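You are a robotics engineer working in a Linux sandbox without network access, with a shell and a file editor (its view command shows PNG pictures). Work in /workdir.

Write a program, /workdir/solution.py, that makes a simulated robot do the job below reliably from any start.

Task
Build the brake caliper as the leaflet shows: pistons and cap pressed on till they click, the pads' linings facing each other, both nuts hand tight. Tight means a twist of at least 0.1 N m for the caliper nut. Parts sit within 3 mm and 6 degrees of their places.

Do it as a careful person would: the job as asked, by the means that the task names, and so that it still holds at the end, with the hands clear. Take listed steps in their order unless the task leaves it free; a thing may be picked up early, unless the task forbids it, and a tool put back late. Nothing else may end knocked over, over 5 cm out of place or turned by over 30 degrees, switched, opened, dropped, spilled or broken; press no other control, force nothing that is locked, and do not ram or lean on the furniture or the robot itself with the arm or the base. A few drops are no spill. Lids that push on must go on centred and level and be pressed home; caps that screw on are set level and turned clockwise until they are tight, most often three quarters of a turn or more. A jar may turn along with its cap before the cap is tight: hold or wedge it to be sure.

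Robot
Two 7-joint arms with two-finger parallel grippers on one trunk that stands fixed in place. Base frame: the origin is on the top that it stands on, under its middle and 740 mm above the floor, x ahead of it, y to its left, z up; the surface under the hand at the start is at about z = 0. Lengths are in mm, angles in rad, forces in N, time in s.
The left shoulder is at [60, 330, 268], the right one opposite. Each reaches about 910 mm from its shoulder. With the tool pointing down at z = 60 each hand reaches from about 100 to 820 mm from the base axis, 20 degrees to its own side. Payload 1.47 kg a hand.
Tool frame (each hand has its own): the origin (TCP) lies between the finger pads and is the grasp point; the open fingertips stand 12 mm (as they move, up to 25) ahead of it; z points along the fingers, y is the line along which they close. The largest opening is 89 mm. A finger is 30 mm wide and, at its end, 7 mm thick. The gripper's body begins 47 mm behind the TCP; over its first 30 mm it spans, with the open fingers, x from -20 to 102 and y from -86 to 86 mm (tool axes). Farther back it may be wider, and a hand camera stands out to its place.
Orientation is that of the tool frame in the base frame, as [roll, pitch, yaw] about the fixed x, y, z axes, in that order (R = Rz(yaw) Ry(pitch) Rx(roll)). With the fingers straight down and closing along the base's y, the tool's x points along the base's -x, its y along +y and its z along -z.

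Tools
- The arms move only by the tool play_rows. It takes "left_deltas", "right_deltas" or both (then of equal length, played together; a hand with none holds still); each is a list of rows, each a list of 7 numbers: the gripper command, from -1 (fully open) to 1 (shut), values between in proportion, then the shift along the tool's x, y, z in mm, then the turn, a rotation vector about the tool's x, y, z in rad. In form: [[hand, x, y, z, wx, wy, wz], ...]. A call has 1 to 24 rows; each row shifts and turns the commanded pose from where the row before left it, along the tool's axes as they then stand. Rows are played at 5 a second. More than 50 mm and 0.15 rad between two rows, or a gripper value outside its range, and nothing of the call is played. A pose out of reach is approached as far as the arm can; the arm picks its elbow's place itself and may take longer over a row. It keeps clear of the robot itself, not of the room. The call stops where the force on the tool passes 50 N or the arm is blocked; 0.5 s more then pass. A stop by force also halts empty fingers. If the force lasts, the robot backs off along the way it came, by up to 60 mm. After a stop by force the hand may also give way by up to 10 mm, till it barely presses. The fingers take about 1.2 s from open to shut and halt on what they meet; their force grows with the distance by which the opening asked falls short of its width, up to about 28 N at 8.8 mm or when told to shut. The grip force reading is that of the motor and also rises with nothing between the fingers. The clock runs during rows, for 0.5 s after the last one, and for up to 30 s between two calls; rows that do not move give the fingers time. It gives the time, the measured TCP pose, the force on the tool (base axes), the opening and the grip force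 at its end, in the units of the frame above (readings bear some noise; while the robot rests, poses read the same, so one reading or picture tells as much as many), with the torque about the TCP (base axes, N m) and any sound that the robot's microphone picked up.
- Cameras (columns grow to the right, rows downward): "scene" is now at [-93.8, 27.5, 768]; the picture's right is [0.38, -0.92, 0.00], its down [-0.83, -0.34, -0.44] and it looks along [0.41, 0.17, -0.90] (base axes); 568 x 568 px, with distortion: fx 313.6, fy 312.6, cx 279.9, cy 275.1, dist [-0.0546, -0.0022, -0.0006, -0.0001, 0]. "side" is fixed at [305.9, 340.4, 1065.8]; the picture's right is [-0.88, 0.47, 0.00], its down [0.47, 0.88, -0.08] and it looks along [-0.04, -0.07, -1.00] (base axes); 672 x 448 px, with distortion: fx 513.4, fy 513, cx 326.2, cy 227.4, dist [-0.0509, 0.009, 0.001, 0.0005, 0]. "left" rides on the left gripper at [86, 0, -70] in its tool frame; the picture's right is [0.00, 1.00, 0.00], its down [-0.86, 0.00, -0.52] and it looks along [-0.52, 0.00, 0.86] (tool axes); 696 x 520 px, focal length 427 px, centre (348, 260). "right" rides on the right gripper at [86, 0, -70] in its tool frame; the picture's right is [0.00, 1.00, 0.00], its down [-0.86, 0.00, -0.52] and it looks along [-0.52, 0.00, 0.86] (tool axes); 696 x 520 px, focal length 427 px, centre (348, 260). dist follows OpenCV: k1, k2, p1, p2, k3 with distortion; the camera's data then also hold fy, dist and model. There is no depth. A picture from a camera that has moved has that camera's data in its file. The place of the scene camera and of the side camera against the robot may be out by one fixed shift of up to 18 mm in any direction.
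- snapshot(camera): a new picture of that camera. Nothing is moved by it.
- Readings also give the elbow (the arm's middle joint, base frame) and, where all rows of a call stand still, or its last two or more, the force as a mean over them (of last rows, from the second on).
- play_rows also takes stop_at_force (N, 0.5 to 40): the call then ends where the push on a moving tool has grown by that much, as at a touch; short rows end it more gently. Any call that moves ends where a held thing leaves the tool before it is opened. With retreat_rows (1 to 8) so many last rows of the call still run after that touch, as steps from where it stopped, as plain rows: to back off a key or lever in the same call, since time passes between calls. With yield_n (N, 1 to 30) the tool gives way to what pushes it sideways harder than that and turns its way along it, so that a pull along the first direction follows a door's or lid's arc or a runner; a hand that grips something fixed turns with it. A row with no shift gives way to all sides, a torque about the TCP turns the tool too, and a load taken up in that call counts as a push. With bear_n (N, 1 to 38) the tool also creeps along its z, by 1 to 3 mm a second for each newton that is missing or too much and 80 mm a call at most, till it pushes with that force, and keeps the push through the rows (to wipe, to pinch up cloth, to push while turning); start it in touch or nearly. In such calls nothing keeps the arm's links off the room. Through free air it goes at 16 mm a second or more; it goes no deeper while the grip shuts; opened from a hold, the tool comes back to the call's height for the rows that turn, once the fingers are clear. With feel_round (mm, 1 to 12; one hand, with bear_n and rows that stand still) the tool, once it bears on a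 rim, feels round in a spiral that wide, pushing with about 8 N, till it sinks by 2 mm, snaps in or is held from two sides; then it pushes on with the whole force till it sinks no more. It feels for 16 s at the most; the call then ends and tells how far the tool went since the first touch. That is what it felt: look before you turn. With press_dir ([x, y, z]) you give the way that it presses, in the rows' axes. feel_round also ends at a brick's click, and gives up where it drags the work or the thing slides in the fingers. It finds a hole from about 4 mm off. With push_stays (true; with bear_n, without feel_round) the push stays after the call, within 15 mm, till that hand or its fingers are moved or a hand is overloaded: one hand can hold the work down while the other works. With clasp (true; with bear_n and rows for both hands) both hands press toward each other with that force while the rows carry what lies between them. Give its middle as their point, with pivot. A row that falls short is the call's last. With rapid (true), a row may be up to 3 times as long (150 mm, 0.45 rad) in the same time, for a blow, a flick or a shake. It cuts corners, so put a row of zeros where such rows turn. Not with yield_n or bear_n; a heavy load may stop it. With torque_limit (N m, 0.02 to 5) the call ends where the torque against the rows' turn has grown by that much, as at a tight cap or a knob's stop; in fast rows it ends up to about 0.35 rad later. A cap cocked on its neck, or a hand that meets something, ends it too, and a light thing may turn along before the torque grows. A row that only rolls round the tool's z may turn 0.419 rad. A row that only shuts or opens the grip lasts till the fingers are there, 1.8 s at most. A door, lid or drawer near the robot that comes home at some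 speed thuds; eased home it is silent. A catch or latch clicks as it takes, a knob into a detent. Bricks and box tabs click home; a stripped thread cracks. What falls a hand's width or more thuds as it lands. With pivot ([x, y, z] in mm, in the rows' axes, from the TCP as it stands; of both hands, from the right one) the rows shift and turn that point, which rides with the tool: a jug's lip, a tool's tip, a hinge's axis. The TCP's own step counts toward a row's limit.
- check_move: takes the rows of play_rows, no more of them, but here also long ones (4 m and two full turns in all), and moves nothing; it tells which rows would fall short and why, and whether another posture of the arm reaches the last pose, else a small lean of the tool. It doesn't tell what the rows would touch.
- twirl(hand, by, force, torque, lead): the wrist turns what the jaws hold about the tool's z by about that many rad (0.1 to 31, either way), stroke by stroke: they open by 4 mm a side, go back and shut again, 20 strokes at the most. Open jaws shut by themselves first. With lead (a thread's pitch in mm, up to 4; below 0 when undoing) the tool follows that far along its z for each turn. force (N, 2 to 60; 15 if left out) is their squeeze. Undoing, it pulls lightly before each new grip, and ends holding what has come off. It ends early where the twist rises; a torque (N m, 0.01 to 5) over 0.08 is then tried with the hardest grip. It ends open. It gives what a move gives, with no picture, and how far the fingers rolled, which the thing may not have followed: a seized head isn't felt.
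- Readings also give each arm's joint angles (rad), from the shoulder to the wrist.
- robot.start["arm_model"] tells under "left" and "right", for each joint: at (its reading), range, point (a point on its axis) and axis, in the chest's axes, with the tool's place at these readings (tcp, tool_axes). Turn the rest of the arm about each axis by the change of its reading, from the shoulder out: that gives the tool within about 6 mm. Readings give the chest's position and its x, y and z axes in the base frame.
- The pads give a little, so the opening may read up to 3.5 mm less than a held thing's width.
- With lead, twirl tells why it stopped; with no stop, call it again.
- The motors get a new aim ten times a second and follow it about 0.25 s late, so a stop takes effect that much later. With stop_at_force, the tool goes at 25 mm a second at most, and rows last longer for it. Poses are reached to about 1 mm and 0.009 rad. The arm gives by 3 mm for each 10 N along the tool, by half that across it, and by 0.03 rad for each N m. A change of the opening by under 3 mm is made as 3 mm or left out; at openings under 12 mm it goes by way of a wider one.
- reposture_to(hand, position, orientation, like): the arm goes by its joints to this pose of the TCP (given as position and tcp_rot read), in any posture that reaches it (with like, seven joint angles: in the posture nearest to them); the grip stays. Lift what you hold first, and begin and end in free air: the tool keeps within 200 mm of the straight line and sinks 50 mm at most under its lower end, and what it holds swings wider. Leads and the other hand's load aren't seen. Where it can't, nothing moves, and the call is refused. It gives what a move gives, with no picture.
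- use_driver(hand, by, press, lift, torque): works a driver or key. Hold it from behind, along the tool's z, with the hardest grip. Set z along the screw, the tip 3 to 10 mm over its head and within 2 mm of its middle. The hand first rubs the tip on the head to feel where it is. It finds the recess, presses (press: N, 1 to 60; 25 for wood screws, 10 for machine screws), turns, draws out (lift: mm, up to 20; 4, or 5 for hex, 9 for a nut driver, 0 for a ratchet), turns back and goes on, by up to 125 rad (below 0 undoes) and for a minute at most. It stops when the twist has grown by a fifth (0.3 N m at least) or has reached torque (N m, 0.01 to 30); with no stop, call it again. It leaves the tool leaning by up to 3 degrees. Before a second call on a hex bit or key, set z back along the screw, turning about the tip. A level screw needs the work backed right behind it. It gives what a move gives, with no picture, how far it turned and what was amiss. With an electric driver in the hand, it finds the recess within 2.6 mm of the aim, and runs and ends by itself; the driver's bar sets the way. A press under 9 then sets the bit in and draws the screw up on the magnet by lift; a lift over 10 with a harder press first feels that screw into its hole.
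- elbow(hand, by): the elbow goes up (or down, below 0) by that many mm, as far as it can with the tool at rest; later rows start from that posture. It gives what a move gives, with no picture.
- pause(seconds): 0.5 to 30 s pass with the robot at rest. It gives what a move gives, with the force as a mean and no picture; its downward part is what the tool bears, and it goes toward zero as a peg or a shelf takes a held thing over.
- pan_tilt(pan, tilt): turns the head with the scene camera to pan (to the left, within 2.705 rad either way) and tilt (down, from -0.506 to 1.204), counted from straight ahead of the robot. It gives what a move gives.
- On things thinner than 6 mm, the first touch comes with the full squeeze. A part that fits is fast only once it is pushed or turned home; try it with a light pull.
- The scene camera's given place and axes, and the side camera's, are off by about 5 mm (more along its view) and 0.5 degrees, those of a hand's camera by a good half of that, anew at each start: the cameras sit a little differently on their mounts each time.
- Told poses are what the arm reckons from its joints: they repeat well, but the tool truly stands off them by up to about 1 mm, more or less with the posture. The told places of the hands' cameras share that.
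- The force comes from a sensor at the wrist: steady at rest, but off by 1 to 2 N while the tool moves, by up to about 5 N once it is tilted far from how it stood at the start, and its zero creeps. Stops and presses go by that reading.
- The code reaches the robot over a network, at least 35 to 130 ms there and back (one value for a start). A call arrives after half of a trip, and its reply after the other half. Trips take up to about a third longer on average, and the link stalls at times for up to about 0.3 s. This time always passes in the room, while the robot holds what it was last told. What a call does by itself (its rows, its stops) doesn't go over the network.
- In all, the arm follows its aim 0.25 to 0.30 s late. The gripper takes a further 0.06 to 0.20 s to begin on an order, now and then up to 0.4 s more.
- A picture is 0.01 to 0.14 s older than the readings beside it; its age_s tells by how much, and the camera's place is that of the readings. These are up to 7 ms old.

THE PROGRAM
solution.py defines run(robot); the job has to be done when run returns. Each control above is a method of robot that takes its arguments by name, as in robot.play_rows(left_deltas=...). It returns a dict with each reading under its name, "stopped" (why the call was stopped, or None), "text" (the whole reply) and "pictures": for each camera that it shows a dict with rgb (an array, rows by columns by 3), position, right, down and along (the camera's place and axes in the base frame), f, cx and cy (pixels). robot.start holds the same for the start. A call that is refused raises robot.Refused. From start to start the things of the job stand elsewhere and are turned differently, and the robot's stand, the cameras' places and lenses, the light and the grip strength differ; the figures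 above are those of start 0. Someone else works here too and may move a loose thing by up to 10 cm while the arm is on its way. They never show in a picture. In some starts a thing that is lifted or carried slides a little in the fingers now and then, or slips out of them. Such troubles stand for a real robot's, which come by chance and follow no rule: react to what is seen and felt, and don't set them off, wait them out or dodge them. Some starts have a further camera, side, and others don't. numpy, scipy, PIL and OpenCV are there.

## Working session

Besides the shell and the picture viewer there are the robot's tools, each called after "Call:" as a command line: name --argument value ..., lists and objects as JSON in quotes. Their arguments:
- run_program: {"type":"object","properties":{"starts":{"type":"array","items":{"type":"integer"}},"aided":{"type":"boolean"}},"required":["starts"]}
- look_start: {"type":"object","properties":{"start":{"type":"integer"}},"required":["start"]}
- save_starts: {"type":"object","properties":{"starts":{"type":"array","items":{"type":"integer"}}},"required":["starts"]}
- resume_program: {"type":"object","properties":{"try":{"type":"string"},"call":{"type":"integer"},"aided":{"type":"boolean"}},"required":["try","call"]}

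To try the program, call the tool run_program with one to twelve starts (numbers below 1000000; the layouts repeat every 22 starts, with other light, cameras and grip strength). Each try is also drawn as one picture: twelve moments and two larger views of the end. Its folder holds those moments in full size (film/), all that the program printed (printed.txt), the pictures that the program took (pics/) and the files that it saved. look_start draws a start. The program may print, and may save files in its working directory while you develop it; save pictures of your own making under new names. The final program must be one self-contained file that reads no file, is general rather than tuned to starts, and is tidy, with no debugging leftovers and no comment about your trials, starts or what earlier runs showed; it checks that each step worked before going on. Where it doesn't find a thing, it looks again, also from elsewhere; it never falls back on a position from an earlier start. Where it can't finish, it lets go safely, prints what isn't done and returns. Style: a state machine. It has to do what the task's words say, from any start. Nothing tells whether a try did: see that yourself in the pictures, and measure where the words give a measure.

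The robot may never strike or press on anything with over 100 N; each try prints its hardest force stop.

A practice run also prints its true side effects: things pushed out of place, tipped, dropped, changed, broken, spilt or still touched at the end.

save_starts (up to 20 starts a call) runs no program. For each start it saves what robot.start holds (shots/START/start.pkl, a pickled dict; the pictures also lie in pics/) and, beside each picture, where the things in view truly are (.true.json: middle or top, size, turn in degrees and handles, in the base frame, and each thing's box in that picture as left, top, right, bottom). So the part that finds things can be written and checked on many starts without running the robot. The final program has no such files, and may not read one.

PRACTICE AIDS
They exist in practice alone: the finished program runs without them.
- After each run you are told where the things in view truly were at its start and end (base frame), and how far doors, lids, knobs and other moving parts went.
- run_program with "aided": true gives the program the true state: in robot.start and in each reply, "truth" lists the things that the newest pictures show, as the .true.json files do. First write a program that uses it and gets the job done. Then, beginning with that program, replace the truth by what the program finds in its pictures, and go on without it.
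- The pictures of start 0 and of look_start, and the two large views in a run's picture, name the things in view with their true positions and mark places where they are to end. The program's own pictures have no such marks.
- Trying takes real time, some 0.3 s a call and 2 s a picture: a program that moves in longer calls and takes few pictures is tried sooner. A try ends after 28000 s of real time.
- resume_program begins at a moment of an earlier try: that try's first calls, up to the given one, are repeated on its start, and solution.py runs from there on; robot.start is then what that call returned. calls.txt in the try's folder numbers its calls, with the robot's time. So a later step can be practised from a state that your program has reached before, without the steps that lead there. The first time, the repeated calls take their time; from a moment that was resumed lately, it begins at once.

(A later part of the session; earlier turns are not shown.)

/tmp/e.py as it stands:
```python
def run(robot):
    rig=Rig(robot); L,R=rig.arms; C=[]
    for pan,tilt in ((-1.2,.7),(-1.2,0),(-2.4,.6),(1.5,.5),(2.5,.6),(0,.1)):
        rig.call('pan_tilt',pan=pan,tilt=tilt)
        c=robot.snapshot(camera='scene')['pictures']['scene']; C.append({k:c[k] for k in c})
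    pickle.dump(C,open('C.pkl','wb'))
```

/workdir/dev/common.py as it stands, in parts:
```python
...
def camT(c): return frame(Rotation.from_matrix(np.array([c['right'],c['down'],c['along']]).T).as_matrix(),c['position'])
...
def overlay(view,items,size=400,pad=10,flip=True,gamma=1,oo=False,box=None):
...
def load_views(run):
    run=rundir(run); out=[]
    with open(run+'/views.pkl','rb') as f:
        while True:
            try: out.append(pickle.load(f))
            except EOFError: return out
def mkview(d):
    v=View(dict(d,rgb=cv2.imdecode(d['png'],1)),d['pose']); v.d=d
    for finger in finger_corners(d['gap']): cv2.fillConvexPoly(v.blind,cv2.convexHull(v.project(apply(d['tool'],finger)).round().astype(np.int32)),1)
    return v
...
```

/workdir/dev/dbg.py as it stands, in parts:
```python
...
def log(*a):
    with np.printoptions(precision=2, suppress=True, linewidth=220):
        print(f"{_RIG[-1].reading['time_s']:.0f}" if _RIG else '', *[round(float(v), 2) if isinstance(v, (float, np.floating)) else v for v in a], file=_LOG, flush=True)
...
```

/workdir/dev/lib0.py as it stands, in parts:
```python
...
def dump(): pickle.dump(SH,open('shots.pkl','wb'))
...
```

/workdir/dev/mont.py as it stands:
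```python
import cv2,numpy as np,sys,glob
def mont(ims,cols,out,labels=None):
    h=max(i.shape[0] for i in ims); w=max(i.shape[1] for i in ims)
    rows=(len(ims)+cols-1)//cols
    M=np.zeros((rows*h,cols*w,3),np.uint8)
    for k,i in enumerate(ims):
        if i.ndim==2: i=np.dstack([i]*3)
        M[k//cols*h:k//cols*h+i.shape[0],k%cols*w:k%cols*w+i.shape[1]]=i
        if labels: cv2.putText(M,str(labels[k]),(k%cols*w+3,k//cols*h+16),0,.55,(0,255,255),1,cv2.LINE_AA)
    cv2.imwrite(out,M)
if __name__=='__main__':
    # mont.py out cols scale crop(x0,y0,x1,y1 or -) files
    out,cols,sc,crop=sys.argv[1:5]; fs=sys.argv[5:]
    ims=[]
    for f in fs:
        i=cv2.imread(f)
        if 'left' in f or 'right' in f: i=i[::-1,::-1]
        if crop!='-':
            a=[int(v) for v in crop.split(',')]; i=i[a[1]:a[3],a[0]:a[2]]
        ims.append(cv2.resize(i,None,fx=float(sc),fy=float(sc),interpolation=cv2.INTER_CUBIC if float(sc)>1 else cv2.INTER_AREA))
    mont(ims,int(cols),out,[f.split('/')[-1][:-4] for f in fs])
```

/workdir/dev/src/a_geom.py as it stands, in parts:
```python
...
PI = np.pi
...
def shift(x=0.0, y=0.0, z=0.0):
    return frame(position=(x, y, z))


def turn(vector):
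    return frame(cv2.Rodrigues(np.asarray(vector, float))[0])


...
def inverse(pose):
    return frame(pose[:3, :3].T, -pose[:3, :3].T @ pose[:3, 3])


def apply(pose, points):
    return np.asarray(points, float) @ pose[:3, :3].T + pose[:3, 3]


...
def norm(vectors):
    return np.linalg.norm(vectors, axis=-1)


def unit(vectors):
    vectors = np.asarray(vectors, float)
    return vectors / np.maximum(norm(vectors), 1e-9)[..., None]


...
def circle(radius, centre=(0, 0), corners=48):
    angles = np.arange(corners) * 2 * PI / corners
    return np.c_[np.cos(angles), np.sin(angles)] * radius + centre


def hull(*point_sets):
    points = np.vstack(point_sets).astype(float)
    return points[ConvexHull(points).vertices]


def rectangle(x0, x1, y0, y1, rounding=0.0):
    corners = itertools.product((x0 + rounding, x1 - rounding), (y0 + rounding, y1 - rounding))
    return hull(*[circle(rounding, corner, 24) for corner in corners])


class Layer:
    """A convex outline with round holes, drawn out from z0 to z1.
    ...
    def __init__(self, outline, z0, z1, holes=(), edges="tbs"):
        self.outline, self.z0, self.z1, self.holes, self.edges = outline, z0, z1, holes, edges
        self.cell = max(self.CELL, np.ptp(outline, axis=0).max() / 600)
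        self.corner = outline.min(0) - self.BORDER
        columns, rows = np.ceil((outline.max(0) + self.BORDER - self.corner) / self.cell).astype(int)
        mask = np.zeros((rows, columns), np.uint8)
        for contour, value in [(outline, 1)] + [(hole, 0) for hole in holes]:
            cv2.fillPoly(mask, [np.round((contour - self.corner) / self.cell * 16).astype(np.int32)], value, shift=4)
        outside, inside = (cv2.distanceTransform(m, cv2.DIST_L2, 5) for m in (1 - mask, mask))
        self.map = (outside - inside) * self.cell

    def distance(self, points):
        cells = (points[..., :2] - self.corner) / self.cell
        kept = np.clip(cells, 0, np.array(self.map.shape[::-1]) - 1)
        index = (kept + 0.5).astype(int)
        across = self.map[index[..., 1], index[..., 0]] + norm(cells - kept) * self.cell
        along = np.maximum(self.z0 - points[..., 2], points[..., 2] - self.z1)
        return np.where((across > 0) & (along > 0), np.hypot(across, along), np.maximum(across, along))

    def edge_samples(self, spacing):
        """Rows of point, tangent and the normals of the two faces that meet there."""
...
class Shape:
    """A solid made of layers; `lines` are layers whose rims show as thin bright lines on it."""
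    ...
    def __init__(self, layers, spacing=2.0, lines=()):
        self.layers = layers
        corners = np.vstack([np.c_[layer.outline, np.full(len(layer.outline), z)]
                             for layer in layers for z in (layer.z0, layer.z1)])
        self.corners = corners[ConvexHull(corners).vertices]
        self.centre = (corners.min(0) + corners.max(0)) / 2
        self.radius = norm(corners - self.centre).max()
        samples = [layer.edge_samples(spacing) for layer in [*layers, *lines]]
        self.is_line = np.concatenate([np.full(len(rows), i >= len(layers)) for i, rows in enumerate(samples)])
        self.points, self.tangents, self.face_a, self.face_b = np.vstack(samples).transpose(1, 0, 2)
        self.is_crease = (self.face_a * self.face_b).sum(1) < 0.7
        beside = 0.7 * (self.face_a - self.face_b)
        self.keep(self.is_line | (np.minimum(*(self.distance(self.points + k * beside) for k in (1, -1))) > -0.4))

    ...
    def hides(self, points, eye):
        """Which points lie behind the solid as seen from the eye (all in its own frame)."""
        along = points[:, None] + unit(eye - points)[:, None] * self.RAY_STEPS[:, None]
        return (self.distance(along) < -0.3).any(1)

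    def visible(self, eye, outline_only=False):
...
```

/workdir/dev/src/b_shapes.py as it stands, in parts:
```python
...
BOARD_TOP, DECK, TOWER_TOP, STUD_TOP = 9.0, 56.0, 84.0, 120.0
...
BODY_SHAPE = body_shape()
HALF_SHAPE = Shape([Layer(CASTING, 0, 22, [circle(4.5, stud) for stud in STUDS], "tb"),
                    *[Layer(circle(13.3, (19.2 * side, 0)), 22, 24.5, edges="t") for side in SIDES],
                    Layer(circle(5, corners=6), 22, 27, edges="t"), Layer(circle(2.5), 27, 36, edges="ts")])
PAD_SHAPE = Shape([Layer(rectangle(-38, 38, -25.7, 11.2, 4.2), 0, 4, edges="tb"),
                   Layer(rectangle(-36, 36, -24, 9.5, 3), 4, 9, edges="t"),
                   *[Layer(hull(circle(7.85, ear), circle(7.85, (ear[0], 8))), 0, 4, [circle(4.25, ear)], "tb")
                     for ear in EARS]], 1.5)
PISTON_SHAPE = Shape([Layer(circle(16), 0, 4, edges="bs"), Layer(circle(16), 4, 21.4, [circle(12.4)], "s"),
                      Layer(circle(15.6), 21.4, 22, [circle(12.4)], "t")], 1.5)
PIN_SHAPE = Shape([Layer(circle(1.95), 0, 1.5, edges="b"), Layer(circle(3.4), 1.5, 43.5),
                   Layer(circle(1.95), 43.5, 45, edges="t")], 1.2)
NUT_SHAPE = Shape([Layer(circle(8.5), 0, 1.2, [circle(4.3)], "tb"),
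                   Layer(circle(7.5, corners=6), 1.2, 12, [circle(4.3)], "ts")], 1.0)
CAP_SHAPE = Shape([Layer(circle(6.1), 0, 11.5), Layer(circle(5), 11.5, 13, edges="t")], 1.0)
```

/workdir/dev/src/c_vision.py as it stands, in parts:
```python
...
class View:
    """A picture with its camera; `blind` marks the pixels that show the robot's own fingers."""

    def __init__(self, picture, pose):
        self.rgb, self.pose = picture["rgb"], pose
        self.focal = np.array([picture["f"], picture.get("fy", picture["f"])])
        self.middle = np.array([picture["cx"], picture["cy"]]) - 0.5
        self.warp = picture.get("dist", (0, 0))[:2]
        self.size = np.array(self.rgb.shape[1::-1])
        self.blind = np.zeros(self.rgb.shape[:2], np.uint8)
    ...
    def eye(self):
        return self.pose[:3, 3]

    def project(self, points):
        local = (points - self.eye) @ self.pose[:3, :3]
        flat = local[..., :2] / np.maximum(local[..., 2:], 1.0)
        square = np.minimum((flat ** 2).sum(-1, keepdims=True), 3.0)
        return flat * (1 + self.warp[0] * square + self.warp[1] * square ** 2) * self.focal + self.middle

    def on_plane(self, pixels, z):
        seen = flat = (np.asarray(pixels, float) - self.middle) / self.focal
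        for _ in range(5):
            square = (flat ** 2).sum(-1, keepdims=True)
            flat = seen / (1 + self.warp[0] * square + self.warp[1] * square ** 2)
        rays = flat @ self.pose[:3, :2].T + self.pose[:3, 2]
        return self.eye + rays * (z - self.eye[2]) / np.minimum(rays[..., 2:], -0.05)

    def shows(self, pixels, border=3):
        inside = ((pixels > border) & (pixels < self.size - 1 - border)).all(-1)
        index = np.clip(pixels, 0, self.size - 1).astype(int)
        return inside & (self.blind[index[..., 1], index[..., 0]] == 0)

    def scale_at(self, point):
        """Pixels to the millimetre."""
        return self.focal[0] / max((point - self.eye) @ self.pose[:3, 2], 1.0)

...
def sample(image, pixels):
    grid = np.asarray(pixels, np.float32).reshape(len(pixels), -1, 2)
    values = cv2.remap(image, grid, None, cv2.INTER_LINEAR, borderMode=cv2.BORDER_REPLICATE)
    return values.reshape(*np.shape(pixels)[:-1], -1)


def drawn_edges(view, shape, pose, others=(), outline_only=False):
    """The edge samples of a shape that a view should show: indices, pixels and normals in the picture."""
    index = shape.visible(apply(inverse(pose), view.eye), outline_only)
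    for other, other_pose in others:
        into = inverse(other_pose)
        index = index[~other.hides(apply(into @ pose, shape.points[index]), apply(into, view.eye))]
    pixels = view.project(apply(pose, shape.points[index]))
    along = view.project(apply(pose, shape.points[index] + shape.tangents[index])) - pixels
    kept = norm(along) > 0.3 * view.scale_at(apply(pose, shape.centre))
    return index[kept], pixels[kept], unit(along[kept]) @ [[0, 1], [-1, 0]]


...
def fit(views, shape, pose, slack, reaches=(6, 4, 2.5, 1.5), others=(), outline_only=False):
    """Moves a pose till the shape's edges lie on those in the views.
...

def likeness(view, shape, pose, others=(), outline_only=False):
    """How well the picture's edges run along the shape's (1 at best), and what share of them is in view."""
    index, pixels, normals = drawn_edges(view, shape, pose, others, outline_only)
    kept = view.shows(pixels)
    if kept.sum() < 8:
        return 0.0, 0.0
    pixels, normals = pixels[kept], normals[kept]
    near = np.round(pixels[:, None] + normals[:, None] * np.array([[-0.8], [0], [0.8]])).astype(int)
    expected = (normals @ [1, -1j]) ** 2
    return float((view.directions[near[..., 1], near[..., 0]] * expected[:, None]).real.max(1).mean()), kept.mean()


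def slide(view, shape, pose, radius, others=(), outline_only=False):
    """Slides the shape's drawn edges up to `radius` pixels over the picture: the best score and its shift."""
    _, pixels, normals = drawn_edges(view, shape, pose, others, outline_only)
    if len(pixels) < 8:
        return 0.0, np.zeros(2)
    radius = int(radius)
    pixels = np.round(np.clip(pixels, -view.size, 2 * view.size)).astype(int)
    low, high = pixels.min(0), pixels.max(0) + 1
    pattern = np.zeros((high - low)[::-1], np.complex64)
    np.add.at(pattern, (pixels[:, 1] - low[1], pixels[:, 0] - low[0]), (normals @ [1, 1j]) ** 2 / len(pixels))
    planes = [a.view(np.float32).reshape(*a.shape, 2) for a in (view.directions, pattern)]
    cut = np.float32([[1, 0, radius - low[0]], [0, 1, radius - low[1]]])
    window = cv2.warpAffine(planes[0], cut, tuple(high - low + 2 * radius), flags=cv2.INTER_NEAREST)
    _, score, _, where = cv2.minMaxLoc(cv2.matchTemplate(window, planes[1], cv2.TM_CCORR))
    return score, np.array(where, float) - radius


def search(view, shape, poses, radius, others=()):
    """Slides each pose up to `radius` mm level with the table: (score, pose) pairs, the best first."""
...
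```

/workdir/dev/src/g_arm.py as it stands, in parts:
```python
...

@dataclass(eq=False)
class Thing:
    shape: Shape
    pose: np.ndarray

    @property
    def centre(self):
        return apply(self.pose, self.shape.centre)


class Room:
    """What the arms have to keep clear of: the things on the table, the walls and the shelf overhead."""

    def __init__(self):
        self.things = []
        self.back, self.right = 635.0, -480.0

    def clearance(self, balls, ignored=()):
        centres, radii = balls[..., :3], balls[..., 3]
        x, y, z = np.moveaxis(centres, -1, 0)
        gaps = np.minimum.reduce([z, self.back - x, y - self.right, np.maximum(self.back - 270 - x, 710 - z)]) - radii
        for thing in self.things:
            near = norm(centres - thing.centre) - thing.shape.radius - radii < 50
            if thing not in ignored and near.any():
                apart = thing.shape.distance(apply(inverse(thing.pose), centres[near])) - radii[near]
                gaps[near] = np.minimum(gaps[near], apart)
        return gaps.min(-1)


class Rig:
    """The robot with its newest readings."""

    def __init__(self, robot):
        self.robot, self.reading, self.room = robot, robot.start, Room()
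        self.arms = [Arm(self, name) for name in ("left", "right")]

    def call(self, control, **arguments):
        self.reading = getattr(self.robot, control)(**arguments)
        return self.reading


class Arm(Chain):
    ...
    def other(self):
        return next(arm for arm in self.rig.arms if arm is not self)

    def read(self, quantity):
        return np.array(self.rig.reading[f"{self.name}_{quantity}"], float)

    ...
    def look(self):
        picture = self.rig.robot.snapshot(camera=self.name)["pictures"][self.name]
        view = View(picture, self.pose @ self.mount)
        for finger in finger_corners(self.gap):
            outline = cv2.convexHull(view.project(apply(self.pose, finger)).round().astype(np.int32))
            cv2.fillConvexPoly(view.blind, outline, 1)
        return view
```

View /workdir/v/a.png

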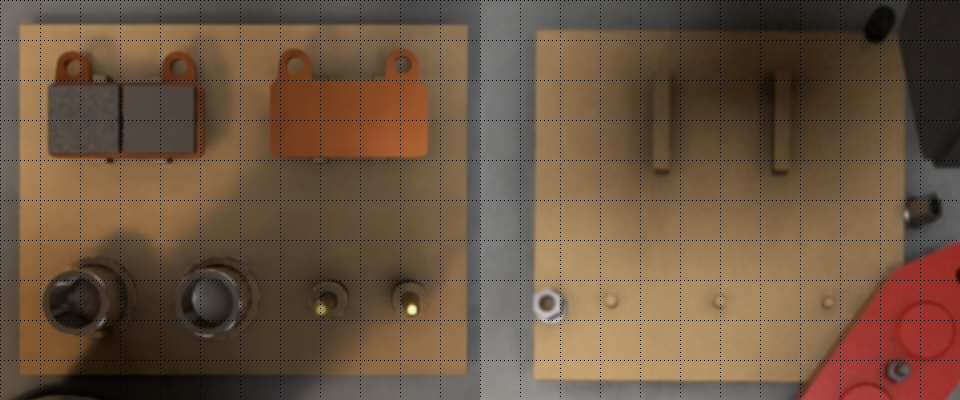

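```bash
cd /workdir && cat >> dev/src/b_shapes.py <<'EOF'

SOCKETS = [(45, -50), (85, -50)]
PAD_BOARD_SHAPE = Shape([Layer(rectangle(-115, 115, -90, 90), 0, BOARD_TOP, edges="t"),
                         *[Layer(rectangle(x - 3, x + 3, 18, 62), 8, 18, edges="") for x in (-70, -40, 40, 70)],
                         *[Layer(circle(20.5, (x, -50)), 8, 12, [circle(17, (x, -50))], "") for x in (-75, -12)],
                         *[Layer(circle(9, at), 8, 23, [circle(4, at)], "t") for at in SOCKETS]], 4.0)
PARTS_BOARD_SHAPE = Shape([Layer(rectangle(-95, 95, -90, 90), 0, BOARD_TOP, edges="t"),
                           *[Layer(rectangle(x - 4, x + 4, 15, 65), 8, 18, edges="t") for x in (-30, 30)],
                           *[Layer(circle(3.3, (x, -50)), 8, 16, edges="") for x in (-55, 0, 55)]], 4.0)
LEAFLET_SHAPE = Shape([Layer(hull([(-96, 0), (96, 0), (0, 265)]), -210, 210)], 10.0)


def resting(shape, pose):
    """The pose raised or lowered till the shape just touches the plane z = 0."""
    return shift(z=-apply(pose, shape.corners)[:, 2].min()) @ pose


def rests(shape, tilt=0, headings=(0,), spins=(0,)):
    """Ways to lie on the table with the given tilt of the shape's z; the angles are in degrees."""
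    return [resting(shape, turn(Z * a) @ turn(Y * b) @ turn(Z * c))
            for a, b, c in np.radians(list(itertools.product(headings, [tilt], spins)))]


def tinted(lowest_hue, highest_hue, saturation):
    """A test for colours between red (hue 0) and yellow (hue 1)."""
    def test(colours, _):
        red, green, blue = np.moveaxis(colours, -1, 0)
        hue = (green - blue) / np.maximum(red - blue, 1)
        return (hue > lowest_hue) & (hue < highest_hue) & (red - blue > saturation * red + 3)
    return test


def black(colours, surroundings):
    return colours.max(-1) < 0.75 * np.percentile(surroundings.max(-1), 60)


def any_colour(colours, _):
    return np.ones(len(colours), bool)


@dataclass(eq=False)
class Kind:
    """A sort of thing; `upright` and `fallen` are the ways it may lie, `wobble` how far it may tilt from them."""

    name: str
    shape: Shape
    colour: callable
    wobble: float
    upright: list
    fallen: list = field(default_factory=list)


RED, ORANGE = tinted(-0.4, 0.2, 0.2), tinted(0.12, 0.5, 0.6)
FINELY, COARSELY = range(0, 180, 5), range(0, 360, 20)
LEAFLET = Kind("leaflet", LEAFLET_SHAPE, any_colour, 0.001, rests(LEAFLET_SHAPE, 90, range(50, 131, 3), [90]))
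PAD_BOARD = Kind("pad board", PAD_BOARD_SHAPE, any_colour, 0.001, rests(PAD_BOARD_SHAPE, 0, FINELY))
PARTS_BOARD = Kind("parts board", PARTS_BOARD_SHAPE, any_colour, 0.001, rests(PARTS_BOARD_SHAPE, 0, FINELY))
BODY = Kind("caliper body", BODY_SHAPE, any_colour, 0.001, rests(BODY_SHAPE, 0, FINELY))
HALF = Kind("outer half", HALF_SHAPE, RED, 0.2, rests(HALF_SHAPE, 0, FINELY))
PAD = Kind("pad", PAD_SHAPE, any_colour, 0.1, [pose for tilt in (0, 180) for pose in rests(PAD_SHAPE, tilt, range(0, 360, 6))])
PISTON = Kind("piston", PISTON_SHAPE, any_colour, 0.05, rests(PISTON_SHAPE), rests(PISTON_SHAPE, 90, range(0, 360, 10)))
PIN = Kind("pin", PIN_SHAPE, any_colour, 0.05, [], rests(PIN_SHAPE, 90, FINELY))
NUT = Kind("nut", NUT_SHAPE, any_colour, 0.15, rests(NUT_SHAPE, 0, range(0, 60, 15)),
           rests(NUT_SHAPE, 37, COARSELY, (0, 30)) + rests(NUT_SHAPE, 98, COARSELY, (0, 30)))
CAP = Kind("cap", CAP_SHAPE, black, 0.05, rests(CAP_SHAPE), rests(CAP_SHAPE, 90, COARSELY))


@dataclass(eq=False)
class Thing:
    kind: Kind
    pose: np.ndarray
    score: float = 0.0

    @property
    def shape(self):
        return self.kind.shape

    @property
    def centre(self):
        return apply(self.pose, self.shape.centre)

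    def distance(self, points):
        return self.shape.distance(apply(inverse(self.pose), points))

    def hides(self, points, eye):
        return self.shape.hides(*(apply(inverse(self.pose), p) for p in (points, eye)))
EOF
python3 - <<'EOF'
p='/workdir/dev/src/g_arm.py'; s=open(p).read()
a=s.index('@dataclass(eq=False)\nclass Thing'); b=s.index('class Room')
s=s[:a]+s[b:]
s=s.replace('''                apart = thing.shape.distance(apply(inverse(thing.pose), centres[near])) - radii[near]
                gaps[near] = np.minimum(gaps[near], apart)
        return gaps.min(-1)
''','''                gaps[near] = np.minimum(gaps[near], thing.distance(centres[near]) - radii[near])
        return gaps.min(-1)

    def all(self, *kinds):
        return [thing for thing in self.things if thing.kind in kinds]

    def floor(self, point):
        """The height of the table or board under a point."""
        on_board = any(board.distance([[*point[:2], 4]])[0] < 0 for board in self.all(PAD_BOARD, PARTS_BOARD, BODY))
        return BOARD_TOP if on_board else 0.0
''')
open(p,'w').write(s)
p='/workdir/dev/src/c_vision.py'; s=open(p).read()
s=s.replace('''    for other, other_pose in others:
        into = inverse(other_pose)
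        index = index[~other.hides(apply(into @ pose, shape.points[index]), apply(into, view.eye))]
''','''    for other in others:
        index = index[~other.hides(apply(pose, shape.points[index]), view.eye)]
''')
s=s.replace('''    @property
    def directions(self):''','''    def from_above(self, low, high, scale):
        """The table between two corners as this camera would see it if it were turned to look straight down."""
        x, y = np.meshgrid(np.arange(low[0], high[0], 1 / scale), np.arange(high[1], low[1], -1 / scale))
        pixels = self.project(np.dstack([x, y, 0 * x]))
        blur = max(0.35 * self.scale_at([x.mean(), y.mean(), 0]) / scale, 0.1)
        picture = {"rgb": sample(cv2.GaussianBlur(self.rgb, (0, 0), blur), pixels), "f": scale * self.eye[2],
                   "cx": (self.eye[0] - low[0]) * scale + 0.5, "cy": (high[1] - self.eye[1]) * scale + 0.5}
        view = View(picture, shift(*self.eye) @ turn(PI * X))
        view.blind[~self.shows(pixels)] = 1
        return view

    @property
    def directions(self):''')
open(p,'w').write(s)
EOF
cat > dev/src/h_find.py <<'EOF'


# --------------------------------------------------------------------------- finding things

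TABLE = np.array([(70, -540), (500, 620)], float)
MOUNTS = np.array([(60, 330), (60, -330), (0, 0)])
FINE = (4, 2.5, 1.5)


def slack_of(kind):
    level = kind.wobble < 0.01
    return [10, 10, 1.5 if level else 4, kind.wobble, kind.wobble, 0.2]


def colour_share(view, thing):
    """What share of the thing's image has its colour."""
    middle = view.project(thing.centre)
    rim = hull(view.project(apply(thing.pose, thing.shape.corners))) - middle
    inner, outer = (sample(view.smooth, np.vstack([middle + rim * k for k in sizes])) for sizes in ((0.3, 0.7), (1.7, 2.2)))
    return thing.kind.colour(inner, outer).mean()


def rated(views, kind, pose, others=()):
    """The thing at that pose, with a score for how much the views look like it."""
    thing = Thing(kind, pose)
    scores, shares = np.array([likeness(view, kind.shape, pose, others) for view in views]).T
    if shares.max() > 0:
        scores *= [min(1.0, 0.3 + 1.2 * colour_share(view, thing)) if share else 0 for view, share in zip(views, shares)]
        thing.score = float(np.average(scores, weights=shares) * np.sqrt(shares.max()))
    return thing


def is_free(things, view, point):
    """Whether something new could lie at the point and be seen there."""
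    if norm(MOUNTS - point[:2]).min() < 70:
        return False
    sight = point + unit(view.eye - point) * np.r_[0, Shape.RAY_STEPS][:, None]
    for thing in things:
        if thing.kind is PAD_BOARD:
            taken = norm(apply(inverse(thing.pose), point)[:2] - SOCKETS).min() < 13
        else:
            taken = thing.kind is not PARTS_BOARD and min(thing.distance(sight).min(), norm(thing.centre - point) - 11) < 2
        if taken:
            return False
    return True


def sightings(view, kind, ways, room, things, area=TABLE):
    """Rough poses at which a view may show a thing of the kind that is none of the known things, the best first."""
    shape = kind.shape
    seen = view.on_plane(np.array([(0, 0), (0, 1), (1, 0), (1, 1)]) * view.size, 0)[:, :2]
    low, high = np.maximum(seen.min(0), area[0]), np.minimum(seen.max(0), area[1])
    if (high <= low).any():
        return []
    plan = view.from_above(low - 2 * shape.radius, high + 2 * shape.radius,
                           min(view.scale_at([*(low + high) / 2, 0]), 40 / shape.radius, 2.0))
    tiles = np.ceil((high - low) / (0.3 * view.eye[2])).astype(int)
    found = []
    for tile in np.ndindex(*tiles):
        place = low + (high - low) * np.add(tile, 0.5) / tiles
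        poses = [shift(*place, room.floor(place) * (2 if kind in (PAD, HALF) else 1)) @ way for way in ways]
        found += search(plan, shape, poses, 0.55 * ((high - low) / tiles).max())[:12]
    found.sort(key=lambda entry: -entry[0])
    return (pose for _, pose in found if is_free(things, view, apply(pose, shape.centre)))


def recognised(view, kind, ways, room, things, area=TABLE, places=3):
    """The likeliest sightings in a view, fitted and rated."""
    groups = {}
    for pose in sightings(view, kind, ways, room, things, area):
        place = next((key for key in groups if norm(key - pose[:3, 3]) < kind.shape.radius), tuple(pose[:3, 3]))
        if place in groups or len(groups) < places:
            groups.setdefault(place, []).append(pose)
    found = []
    for pose in (pose for group in groups.values() for pose in group[:3]):
        centre = apply(pose, kind.shape.centre)
        reach = max(4.0, kind.shape.radius * view.scale_at(centre) / 14)
        for start in (pose, shift(*centre) @ turn(PI * Z) @ shift(*-centre) @ pose):
            found.append(rated([view], kind, fit([view], kind.shape, start, slack_of(kind), (reach, 0.7 * reach, *FINE[1:]))))
    return sorted(found, key=lambda thing: -thing.score)
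EOF
cat > dev/t_survey.py <<'EOF'
from common import *
import time
from multiprocessing import Pool
cv2.setNumThreads(1)
NAMES={'caliper body':BODY,'brake pad board':PAD_BOARD,'caliper parts board':PARTS_BOARD,'outer caliper half':HALF,'brake pad':PAD,'brake piston':PISTON,'bleed nipple cap':CAP,'caliper nut':NUT}
def one(d):
    T,c=pickle.load(open(d+'/truth.pkl','rb')); V=[mkview(x) for x in load_views(d)]; room=Room(); out=[d[-3:]]
    t0=time.time()
    sc=View(c,camT(c)); f=recognised(sc,LEAFLET,LEAFLET.upright,room,[],np.array([(380,-250),(680,550)]),2)[0]
    t=[t for t in T if 'leaflet' in t['name']][0]; out.append(f"leaf {f.score:.2f} e{norm(f.centre-t['centre']):.0f}"); room.things.append(f)
    for name,k in NAMES.items():
        tr=np.array([t['centre'] for t in T if t['name']==name]); n=2 if k in (PAD,PISTON,NUT) else 1
        F=sorted([x for v in V for x in recognised(v,k,k.upright+(k.fallen if k is NUT else []),room if k.wobble>.01 else Room(),room.things,places=n+1)],key=lambda x:-x.score)
        keep=[]
        for x in F:
            if all(norm(x.centre-y.centre)>k.shape.radius for y in keep): keep.append(x)
        room.things+=keep[:n]
        out.append(k.name[-5:]+' '+' '.join(f"{x.score*100:.0f}e{norm(tr-x.centre).min():.0f}" for x in keep[:n])+f" ({keep[n].score*100:.0f})")
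    return ' |'.join(out)+f' {time.time()-t0:.0f}s'
if __name__=='__main__':
    with Pool(2) as p:
        for r in p.imap(one,[os.path.dirname(f) for f in sorted(glob.glob('/workdir/runs/*/truth.pkl'))]): print(r)
EOF
cd dev && OMP_NUM_THREADS=1 python3 t_survey.py
```

```text
Still running in the background as job /tmp/bash_jobs.1000/a4e43acb68e9 (pid 2875).
```

```bash
cat /tmp/bash_jobs.1000/a4e43acb68e9/std*|tail; top -bn1 | head -12 | tail -6; kill -- -2875
```

```text
  PID USER      PR  NI    VIRT    RES    SHR S  %CPU  %MEM     TIME+ COMMAND
 2882 agent     20   0  480488 153444  24216 R 100.0   3.8   9:44.29 python3.13
 2883 agent     20   0  475200 148284  24216 R  96.1   3.6   9:46.52 python3.13
  444 root      20   0   40360  23420   5552 S   4.8   0.6   0:18.23 python3.13
    1 root      10 -10   65700  13200   9952 S   0.0   0.3   0:15.55 process_a+
    2 root      20   0       0      0      0 S   0.0   0.0   0:00.00 kthreadd
```

```bash
cd /workdir/dev && cat > /tmp/t.py <<'EOF'
import sys; sys.path.insert(0,'/workdir/dev')
from t_survey import *
import cProfile,pstats,signal
def h(*a): raise KeyboardInterrupt
signal.signal(signal.SIGALRM,h); signal.alarm(60)
pr=cProfile.Profile()
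try: pr.run("print(one('/workdir/runs/010_start113'))")
except KeyboardInterrupt: pass
pstats.Stats(pr).sort_stats('cumtime').print_stats(16)
EOF
OMP_NUM_THREADS=1 python3 /tmp/t.py | cut -c1-330 | grep -v '^$' | head -24
```

```text
         2081430 function calls (2081429 primitive calls) in 60.000 seconds
   Ordered by: cumulative time
   List reduced from 248 to 16 due to restriction <16>
   ncalls  tottime  percall  cumtime  percall filename:lineno(function)
        5    0.007    0.001  105.555   21.111 /workdir/dev/src/h_find.py:67(recognised)
      135    0.174    0.001   70.468    0.522 /workdir/dev/src/c_vision.py:166(search)
        1    0.000    0.000   60.000   60.000 <string>:1(<module>)
        1    0.000    0.000   60.000   60.000 /workdir/dev/t_survey.py:6(one)
        5    0.021    0.004   56.570   11.314 /workdir/dev/src/h_find.py:48(sightings)
     4771    0.566    0.000   55.355    0.012 /workdir/dev/src/c_vision.py:149(slide)
     5011    0.637    0.000   45.661    0.009 /workdir/dev/src/c_vision.py:75(drawn_edges)
     5011    0.496    0.000   43.381    0.009 /workdir/dev/src/a_geom.py:175(visible)
     5011    1.248    0.000   42.309    0.008 /workdir/dev/src/a_geom.py:170(hides)
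     6114    0.163    0.000   40.719    0.007 /workdir/dev/src/a_geom.py:167(distance)
    43994   23.248    0.001   39.483    0.001 /workdir/dev/src/a_geom.py:113(distance)
   152062   11.506    0.000   11.506    0.000 {method 'reduce' of 'numpy.ufunc' objects}
    64613    0.194    0.000   11.404    0.000 /workdir/dev/src/a_geom.py:53(norm)
     4770    8.655    0.002    8.655    0.002 {matchTemplate}
```

```bash
cd /workdir/dev && python3 - <<'EOF'
p='/workdir/dev/src/a_geom.py'; s=open(p).read()
s=s.replace('''        return (self.distance(along) < -0.3).any(1)
''','''        cells = np.clip((along - self.grid_corner) / self.cell + 0.5, 0, np.array(self.solid.shape) - 1).astype(int)
        return self.solid[cells[..., 0], cells[..., 1], cells[..., 2]].any(1)
''')
s=s.replace('''        samples = [layer.edge_samples(spacing)''','''        self.cell = max(0.3, self.radius / 170)
        self.grid_corner = corners.min(0) - self.cell
        xs, ys, zs = (np.arange(low, high + 2 * self.cell, self.cell) for low, high in zip(self.grid_corner, corners.max(0)))
        self.solid = np.zeros((len(xs), len(ys), len(zs)), bool)
        for layer in layers:
            inside = layer.across(np.dstack(np.meshgrid(xs, ys, indexing="ij"))) < -0.8 * self.cell
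            self.solid[:, :, (zs > layer.z0 + 0.6 * self.cell) & (zs < layer.z1 - 0.6 * self.cell)] |= inside[..., None]
        samples = [layer.edge_samples(spacing)''')
s=s.replace('''    def distance(self, points):
        cells = (points''','''    def across(self, points):
        cells = (points''')
s=s.replace('''        across = self.map[index[..., 1], index[..., 0]] + norm(cells - kept) * self.cell
''','''        return self.map[index[..., 1], index[..., 0]] + norm(cells - kept) * self.cell

    def distance(self, points):
        across = self.across(points)
''')
s=s.replace("    return np.linalg.norm(vectors, axis=-1)",'''    return np.sqrt(np.einsum("...i,...i", vectors, vectors))''')
open(p,'w').write(s)
p='/workdir/dev/src/h_find.py'; s=open(p).read()
s=s.replace("(0.3 * view.eye[2])","(0.35 * view.eye[2] * max(1, shape.radius / np.ptp(shape.corners[:, 2])))")
open(p,'w').write(s)
EOF
OMP_NUM_THREADS=1 python3 /tmp/t.py | cut -c1-330 | grep -v '^$' | head -16
```

```text
         3598605 function calls in 60.000 seconds
   Ordered by: cumulative time
   List reduced from 280 to 16 due to restriction <16>
   ncalls  tottime  percall  cumtime  percall filename:lineno(function)
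        1    0.000    0.000   60.000   60.000 {built-in method builtins.exec}
        1    0.000    0.000   60.000   60.000 <string>:1(<module>)
        1    0.002    0.002   60.000   60.000 /workdir/dev/t_survey.py:6(one)
       28    0.020    0.001   59.911    2.140 /workdir/dev/src/h_find.py:67(recognised)
       28    0.052    0.002   53.030    1.894 /workdir/dev/src/h_find.py:48(sightings)
      284    0.190    0.001   50.133    0.177 /workdir/dev/src/c_vision.py:166(search)
     5354    0.580    0.000   48.726    0.009 /workdir/dev/src/c_vision.py:149(slide)
     5354   37.490    0.007   37.490    0.007 {matchTemplate}
     6636    0.584    0.000    8.113    0.001 /workdir/dev/src/c_vision.py:75(drawn_edges)
     6636    0.489    0.000    5.979    0.001 /workdir/dev/src/a_geom.py:186(visible)
      257    0.359    0.001    5.712    0.022 /workdir/dev/src/c_vision.py:113(fit)
     6636    3.720    0.001    4.945    0.001 /workdir/dev/src/a_geom.py:180(hides)
```

```bash
cd /workdir/dev && python3 - <<'EOF'
p='/workdir/dev/src/h_find.py'; s=open(p).read()
s=s.replace("np.array([(0, 0), (0, 1), (1, 0), (1, 1)])","np.array([(0, 0), (1, 0), (0, 0.7), (1, 0.7), (0.5, 1)])").replace("40 / shape.radius","30 / shape.radius")
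open(p,'w').write(s)
EOF
OMP_NUM_THREADS=1 timeout 550 python3 -u t_survey.py
```

```text
rt4 |leaf 0.74 e27 | body 76e1 (31) |board 86e4 (59) |board 72e3 (61) | half 70e3 (40) |pad 88e18 82e1 (53) |iston 93e4 80e2 (45) |cap 83e2 (73) |nut 78e402 78e455 (72) 62s
113 |leaf 0.67 e14 | body 93e1 (30) |board 88e3 (63) |board 87e2 (64) | half 78e2 (11) |pad 92e1 90e1 (64) |iston 92e2 90e1 (42) |cap 95e1 (83) |nut 86e1 83e2 (79) 60s
117 |leaf 0.73 e14 | body 94e1 (30) |board 88e3 (57) |board 84e3 (63) | half 80e1 (14) |pad 90e1 90e1 (53) |iston 93e1 91e3 (45) |cap 96e1 (89) |nut 90e1 82e5 (73) 63s
118 |leaf 0.72 e13 | body 87e2 (27) |board 77e3 (57) |board 88e3 (59) | half 77e1 (10) |pad 86e1 79e1 (55) |iston 89e1 80e3 (44) |cap 95e2 (86) |nut 90e9 80e4 (76) 70s
119 |leaf 0.61 e37 | body 92e1 (27) |board 81e2 (53) |board 81e2 (61) | half 79e2 (25) |pad 87e4 86e4 (51) |iston 94e1 87e2 (42) |cap 97e1 (88) |nut 91e8 69e334 (68) 63s
122 |leaf 0.63 e14 | body 94e1 (21) |board 87e3 (42) |board 68e3 (61) | half 75e2 (11) |pad 90e1 88e16 (52) |iston 87e3 74e1 (49) |cap 96e0 (87) |nut 81e8 79e2 (78) 63s
123 |leaf 0.77 e26 | body 94e0 (28) |board 85e3 (46) |board 82e3 (59) | half 79e4 (21) |pad 87e0 87e1 (49) |iston 91e2 89e2 (48) |cap 96e1 (87) |nut 92e2 84e2 (67) 60s
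124 |leaf 0.77 e14 | body 75e2 (29) |board 83e2 (50) |board 81e2 (66) | half 79e2 (10) |pad 91e6 71e3 (52) |iston 96e1 86e5 (47) |cap 86e13 (81) |nut 87e2 71e462 (70) 69s
127 |leaf 0.61 e16 | body 95e1 (28) |board 82e4 (50) |board 76e2 (61) | half 77e2 (11) |pad 89e2 88e7 (51) |iston 93e2 93e3 (46) |cap 94e1 (84) |nut 90e8 78e5 (67) 68s
128 |leaf 0.54 e28 | body 92e1 (30) |board 81e3 (43) |board 75e3 (61) | half 82e1 (19) |pad 86e1 83e1 (47) |iston 89e1 84e2 (45) |cap 94e1 (94) |nut 87e1 70e524 (69) 63s
129 |leaf 0.69 e12 | body 88e1 (24) |board 87e3 (46) |board 76e2 (66) | half 74e2 (11) |pad 91e3 90e6 (42) |iston 96e1 89e7 (70) |cap 94e9 (86) |nut 91e1 84e1 (71) 68s
130 |leaf 0.61 e16 | body 92e1 (28) |board 76e2 (40) |board 70e3 (59) | half 79e1 (11) |pad 86e3 86e2 (41) |iston 87e3 85e7 (45) |cap 94e10 (85) |nut 91e9 81e8 (72) 69s
```

```bash
cd /workdir/dev && python3 - <<'EOF'
p='/workdir/dev/src/h_find.py'; s=open(p).read()
s=s.replace('''def slack_of(kind):
    level = kind.wobble < 0.01
    return [10, 10, 1.5 if level else 4, kind.wobble, kind.wobble, 0.2]
''','''def slack_of(kind, height):
    return [10, 10, height, kind.wobble, kind.wobble, 0.2]


def along_sight(view, shape, pose, rise):
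    """The pose raised without changing its place in the view."""
    sight = view.eye - apply(pose, shape.centre)
    return shift(*sight * rise / sight[2]) @ pose
''')
s=s.replace("shift(*place, room.floor(place) * (2 if kind in (PAD, HALF) else 1)) @ way","shift(*place, room.floor(kind, place)) @ way")
s=s.replace('''        centre = apply(pose, kind.shape.centre)
        reach''','''        rise = room.floor(kind, apply(pose, kind.shape.centre)) - apply(pose, kind.shape.corners)[:, 2].min()
        pose = along_sight(view, kind.shape, pose, rise)
        centre = apply(pose, kind.shape.centre)
        reach''')
s=s.replace("slack_of(kind), (reach","slack_of(kind, 4 if kind is HALF else 0.1), (reach")
open(p,'w').write(s)
p='/workdir/dev/src/g_arm.py'; s=open(p).read()
a=s.index('    def floor('); b=s.index('class Rig')
s=s[:a]+'''    def floor(self, kind, point):
        """The height at which a thing of the kind is likely to rest at a point: on the table, a board or its rails."""
        if kind.wobble < 0.01:
            return 0.0
        boards = self.all(PAD_BOARD, PARTS_BOARD, BODY)
        around = np.c_[circle(15, point[:2]), np.full(48, 17)]
        if kind in (PAD, HALF) and any(board.distance(around).min() < 0 for board in boards):
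            return 2 * BOARD_TOP
        return BOARD_TOP * any(board.distance([*point[:2], 4]) < 0 for board in boards)


'''+s[b:]
open(p,'w').write(s)
p='t_survey.py'; s=open(p).read()
s=s.replace("    return ' |'","    pickle.dump(ALL,open(d+'/found.pkl','wb'))\n    return ' |'").replace("    for name,k in","    ALL={'leaflet':[(f.pose,f.score)]}\n    for name,k in").replace("        room.things+=","        ALL[k.name]=[(x.pose,x.score) for x in keep]\n        room.things+=")
open(p,'w').write(s)
EOF
OMP_NUM_THREADS=1 timeout 550 python3 -u t_survey.py | cut -d'|' -f1,7-
cat > /tmp/t.py <<'EOF'
import sys; sys.path.insert(0,'/workdir/dev')
from common import *
ims=[];lab=[]
for f in sorted(glob.glob('/workdir/runs/*/found.pkl')):
    A=pickle.load(open(f,'rb')); V=[mkview(x) for x in load_views(os.path.dirname(f))]
    for k,n in ((CAP,2),(NUT,4)):
        for p,s in A[k.name][:n]:
            v=max(V,key=lambda v:rated([v],k,p).score); ims.append(overlay(v,[(k.shape,p)],100,12,gamma=.7)); lab.append(int(s*100))
mont(ims,12,'/workdir/v/a.png',lab)
EOF
python3 /tmp/t.py
```

```text
rt4 |pad 94e2 83e1 (52) |iston 93e2 80e1 (43) |cap 83e1 (73) |nut 78e402 78e455 (74) 71s
113 |pad 93e1 90e1 (63) |iston 92e1 90e1 (43) |cap 94e1 (83) |nut 86e1 84e1 (78) 70s
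117 |pad 92e1 90e1 (55) |iston 93e1 91e1 (44) |cap 96e1 (91) |nut 90e1 83e1 (72) 68s
118 |pad 86e1 79e1 (48) |iston 88e1 81e1 (43) |cap 94e2 (87) |nut 91e2 78e2 (76) 70s
119 |pad 86e1 86e1 (51) |iston 94e0 86e1 (44) |cap 97e1 (87) |nut 91e0 68e340 (67) 71s
122 |pad 93e1 90e1 (50) |iston 92e1 74e1 (48) |cap 96e1 (86) |nut 84e1 79e1 (78) 68s
123 |pad 88e1 88e1 (41) |iston 91e1 89e1 (49) |cap 96e1 (87) |nut 92e0 86e0 (65) 69s
124 |pad 90e1 71e1 (55) |iston 96e0 88e0 (48) |cap 85e12 (82) |nut 87e1 72e2 (71) 69s
127 |pad 90e2 88e1 (52) |iston 93e2 92e2 (47) |cap 94e1 (84) |nut 90e0 78e1 (68) 64s
128 |pad 86e1 86e1 (45) |iston 89e1 86e1 (45) |cap 94e1 (94) |nut 87e1 80e11 (71) 65s
129 |pad 91e0 91e1 (41) |iston 96e1 91e1 (69) |cap 93e1 (86) |nut 91e1 84e0 (70) 68s
130 |pad 86e1 86e1 (49) |iston 88e0 84e4 (46) |cap 92e1 (82) |nut 92e0 82e0 (72) 68s
```

View /workdir/v/a.png

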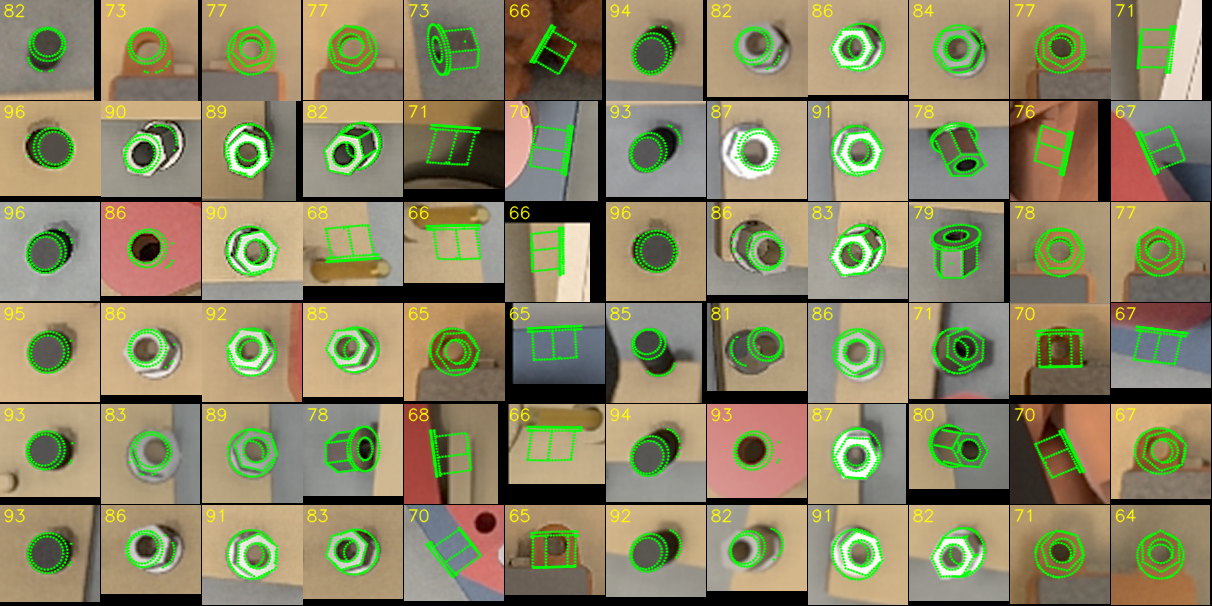

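```bash
cd /workdir/dev && python3 - <<'EOF'
p='/workdir/dev/src/c_vision.py'; s=open(p).read()
s=s.replace('''def likeness(''','''def balanced(normals):
    """Weights under which no single direction of edges outvotes the others."""
    sectors = (np.angle((normals @ [1, 1j]) ** 2) % (2 * PI) * 3 / PI).astype(int)
    weights = 1 / (np.bincount(sectors)[sectors] + 0.08 * len(normals))
    return weights / weights.sum()


def likeness(''')
s=s.replace('''    return float((view.directions[near[..., 1], near[..., 0]] * expected[:, None]).real.max(1).mean()), kept.mean()''',
'''    agreement = (view.directions[near[..., 1], near[..., 0]] * expected[:, None]).real.max(1)
    return float(agreement @ balanced(normals)), kept.mean()''')
s=s.replace("(normals @ [1, 1j]) ** 2 / len(pixels))","(normals @ [1, 1j]) ** 2 * balanced(normals))")
s=s.replace('''    def scale_at(''','''    def blank(self, points):
        """Leaves out the part of the picture that the points span."""
        pixels = np.clip(self.project(points), -3000, 3000).round().astype(np.int32)
        cv2.fillConvexPoly(self.blind, cv2.convexHull(pixels), 1)

    def scale_at(''')
s=s.replace("`blind` marks the pixels that show the robot's own fingers","`blind` marks the pixels that are left out")
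open(p,'w').write(s)
p='/workdir/dev/src/g_arm.py'; s=open(p).read()
s=s.replace('''            outline = cv2.convexHull(view.project(apply(self.pose, finger)).round().astype(np.int32))
            cv2.fillConvexPoly(view.blind, outline, 1)
''','''            view.blank(apply(self.pose, finger))
''')
open(p,'w').write(s)
p='/workdir/dev/src/b_shapes.py'; s=open(p).read()
s=s.replace('''    return colours.max(-1) < 0.75 * np.percentile(surroundings.max(-1), 60)
''','''    return colours.max(-1) < 0.7 * np.percentile(surroundings.max(-1), 70)


def standing_out(colours, surroundings):
    unlike = norm(np.log(colours + 15)[:, None] - np.log(surroundings + 15))
    return (np.percentile(unlike, 20, axis=1) > 0.15) & ~ORANGE(colours, None)
''')
s=s.replace('Kind("nut", NUT_SHAPE, any_colour','Kind("nut", NUT_SHAPE, standing_out')
open(p,'w').write(s)
p='/workdir/dev/src/h_find.py'; s=open(p).read()
s=s.replace("min(1.0, 0.3 + 1.2 * colour_share(view, thing))","0.4 + 0.6 * colour_share(view, thing)").replace("((0.3, 0.7), (1.7, 2.2))","((0.25, 0.5, 0.75), (1.7, 2.2))")
s=s.replace("min(thing.distance(sight).min(), norm(thing.centre - point) - 11) < 2","min(thing.distance(sight).min(), norm(thing.centre - point) - 8) < 5")
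s=s.replace('''    tiles = np.ceil''','''    for thing in things:
        if thing.kind not in (PAD_BOARD, PARTS_BOARD, LEAFLET):
            for layer in thing.shape.layers:
                plan.blank(apply(thing.pose, layer.corners))
    tiles = np.ceil''')
s+='''

def cloth_in(view):
    """A heap for the cloth that the scene camera shows, if there is any."""
    mask = cv2.morphologyEx(ORANGE(view.smooth, None).astype(np.uint8), cv2.MORPH_CLOSE, np.ones((3, 3)))
    mask = cv2.morphologyEx(mask, cv2.MORPH_OPEN, np.ones((9, 9)))
    heaps = []
    for contour in cv2.findContours(mask, cv2.RETR_EXTERNAL, cv2.CHAIN_APPROX_SIMPLE)[0]:
        outline = hull(view.on_plane(contour[:, 0], 15)[:, :2])
        middle = outline.mean(0)
        if ConvexHull(outline).volume > 15000 and middle[0] > 400 and np.ptp(outline, axis=0).max() < 600:
            layers = [Layer((outline - middle) * size, 0, top, edges="t") for size, top in ((0.85, 30), (0.65, 110))]
            heaps.append(Thing(Kind("cloth", Shape(layers, 20), ORANGE, 0, []), shift(*middle)))
    return heaps
'''
open(p,'w').write(s)
p='/workdir/dev/src/a_geom.py'; s=open(p).read()
s=s.replace('''        corners = np.vstack([np.c_[layer.outline, np.full(len(layer.outline), z)]
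                             for layer in layers for z in (layer.z0, layer.z1)])
''','''        corners = np.vstack([layer.corners for layer in layers])
''')
s=s.replace('''        self.cell = max(self.CELL''','''        self.corners = np.vstack([np.c_[outline, np.full(len(outline), z)] for z in (z0, z1)])
        self.cell = max(self.CELL''')
open(p,'w').write(s)
p='t_survey.py'; s=open(p).read()
s=s.replace("room.things.append(f)","room.things.append(f); cl=cloth_in(sc); room.things+=cl; out.append(str([(x.centre-[t for t in T if 'shirt' in t['name']][0]['centre'])[:2].round().tolist() for x in cl]))")
open(p,'w').write(s)
EOF
OMP_NUM_THREADS=1 timeout 570 python3 -u t_survey.py | cut -d'|' -f1,3,5,6,8-
```

```text
rt4 |[[59.0, -25.0]] |board 81e2 (24) |board 71e1 (57) |pad 93e2 81e1 (48) |iston 93e2 80e1 (37) |cap 82e1 (58) |nut 74e2 68e1 (57) 64s
113 |[[-29.0, -25.0]] |board 81e1 (35) |board 86e1 (67) |pad 92e1 91e1 (44) |iston 92e1 90e1 (41) |cap 94e1 (82) |nut 86e1 85e1 (55) 68s
117 |[[41.0, -17.0]] |board 74e1 (39) |board 83e1 (68) |pad 91e1 90e1 (32) |iston 93e1 91e1 (41) |cap 96e1 (71) |nut 87e1 85e1 (61) 64s
118 |[[-16.0, -15.0]] |board 68e1 (38) |board 88e0 (62) |pad 85e1 79e1 (46) |iston 88e1 81e1 (39) |cap 94e2 (76) |nut 90e2 80e2 (59) 66s
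119 |[[29.0, -30.0]] |board 74e1 (41) |board 82e0 (65) |pad 86e1 86e1 (33) |iston 94e0 86e1 (37) |cap 97e1 (72) |nut 90e0 76e0 (58) 65s
122 |[[28.0, -8.0]] |board 83e1 (24) |board 65e1 (58) |pad 93e1 88e1 (42) |iston 92e1 74e1 (35) |cap 96e1 (74) |nut 79e1 75e1 (60) 65s
123 |[[59.0, -17.0]] |board 80e1 (31) |board 82e1 (60) |pad 89e1 87e1 (42) |iston 91e1 89e1 (43) |cap 96e1 (86) |nut 92e0 86e1 (55) 61s
124 |[[32.0, 5.0]] |board 77e1 (28) |board 77e1 (66) |pad 90e1 71e1 (37) |iston 96e0 88e0 (49) |cap 85e12 (76) |nut 83e1 76e1 (62) 65s
127 |[[26.0, -4.0]] |board 59e2 (29) |board 76e1 (60) |pad 90e2 87e2 (42) |iston 92e2 92e2 (38) |cap 94e1 (66) |nut 90e0 81e1 (58) 68s
128 |[[39.0, -35.0]] |board 76e1 (29) |board 74e1 (64) |pad 86e1 84e1 (41) |iston 89e1 86e1 (47) |cap 94e1 (76) |nut 86e1 85e11 (77) 70s
129 |[[-9.0, -12.0]] |board 83e1 (37) |board 73e0 (68) |pad 92e1 90e1 (41) |iston 96e1 91e1 (69) |cap 93e1 (65) |nut 87e1 83e0 (66) 66s
130 |[[15.0, -36.0]] |board 71e1 (29) |board 69e0 (60) |pad 86e1 85e1 (43) |iston 88e0 84e4 (36) |cap 92e1 (73) |nut 90e0 80e0 (62) 71s
```

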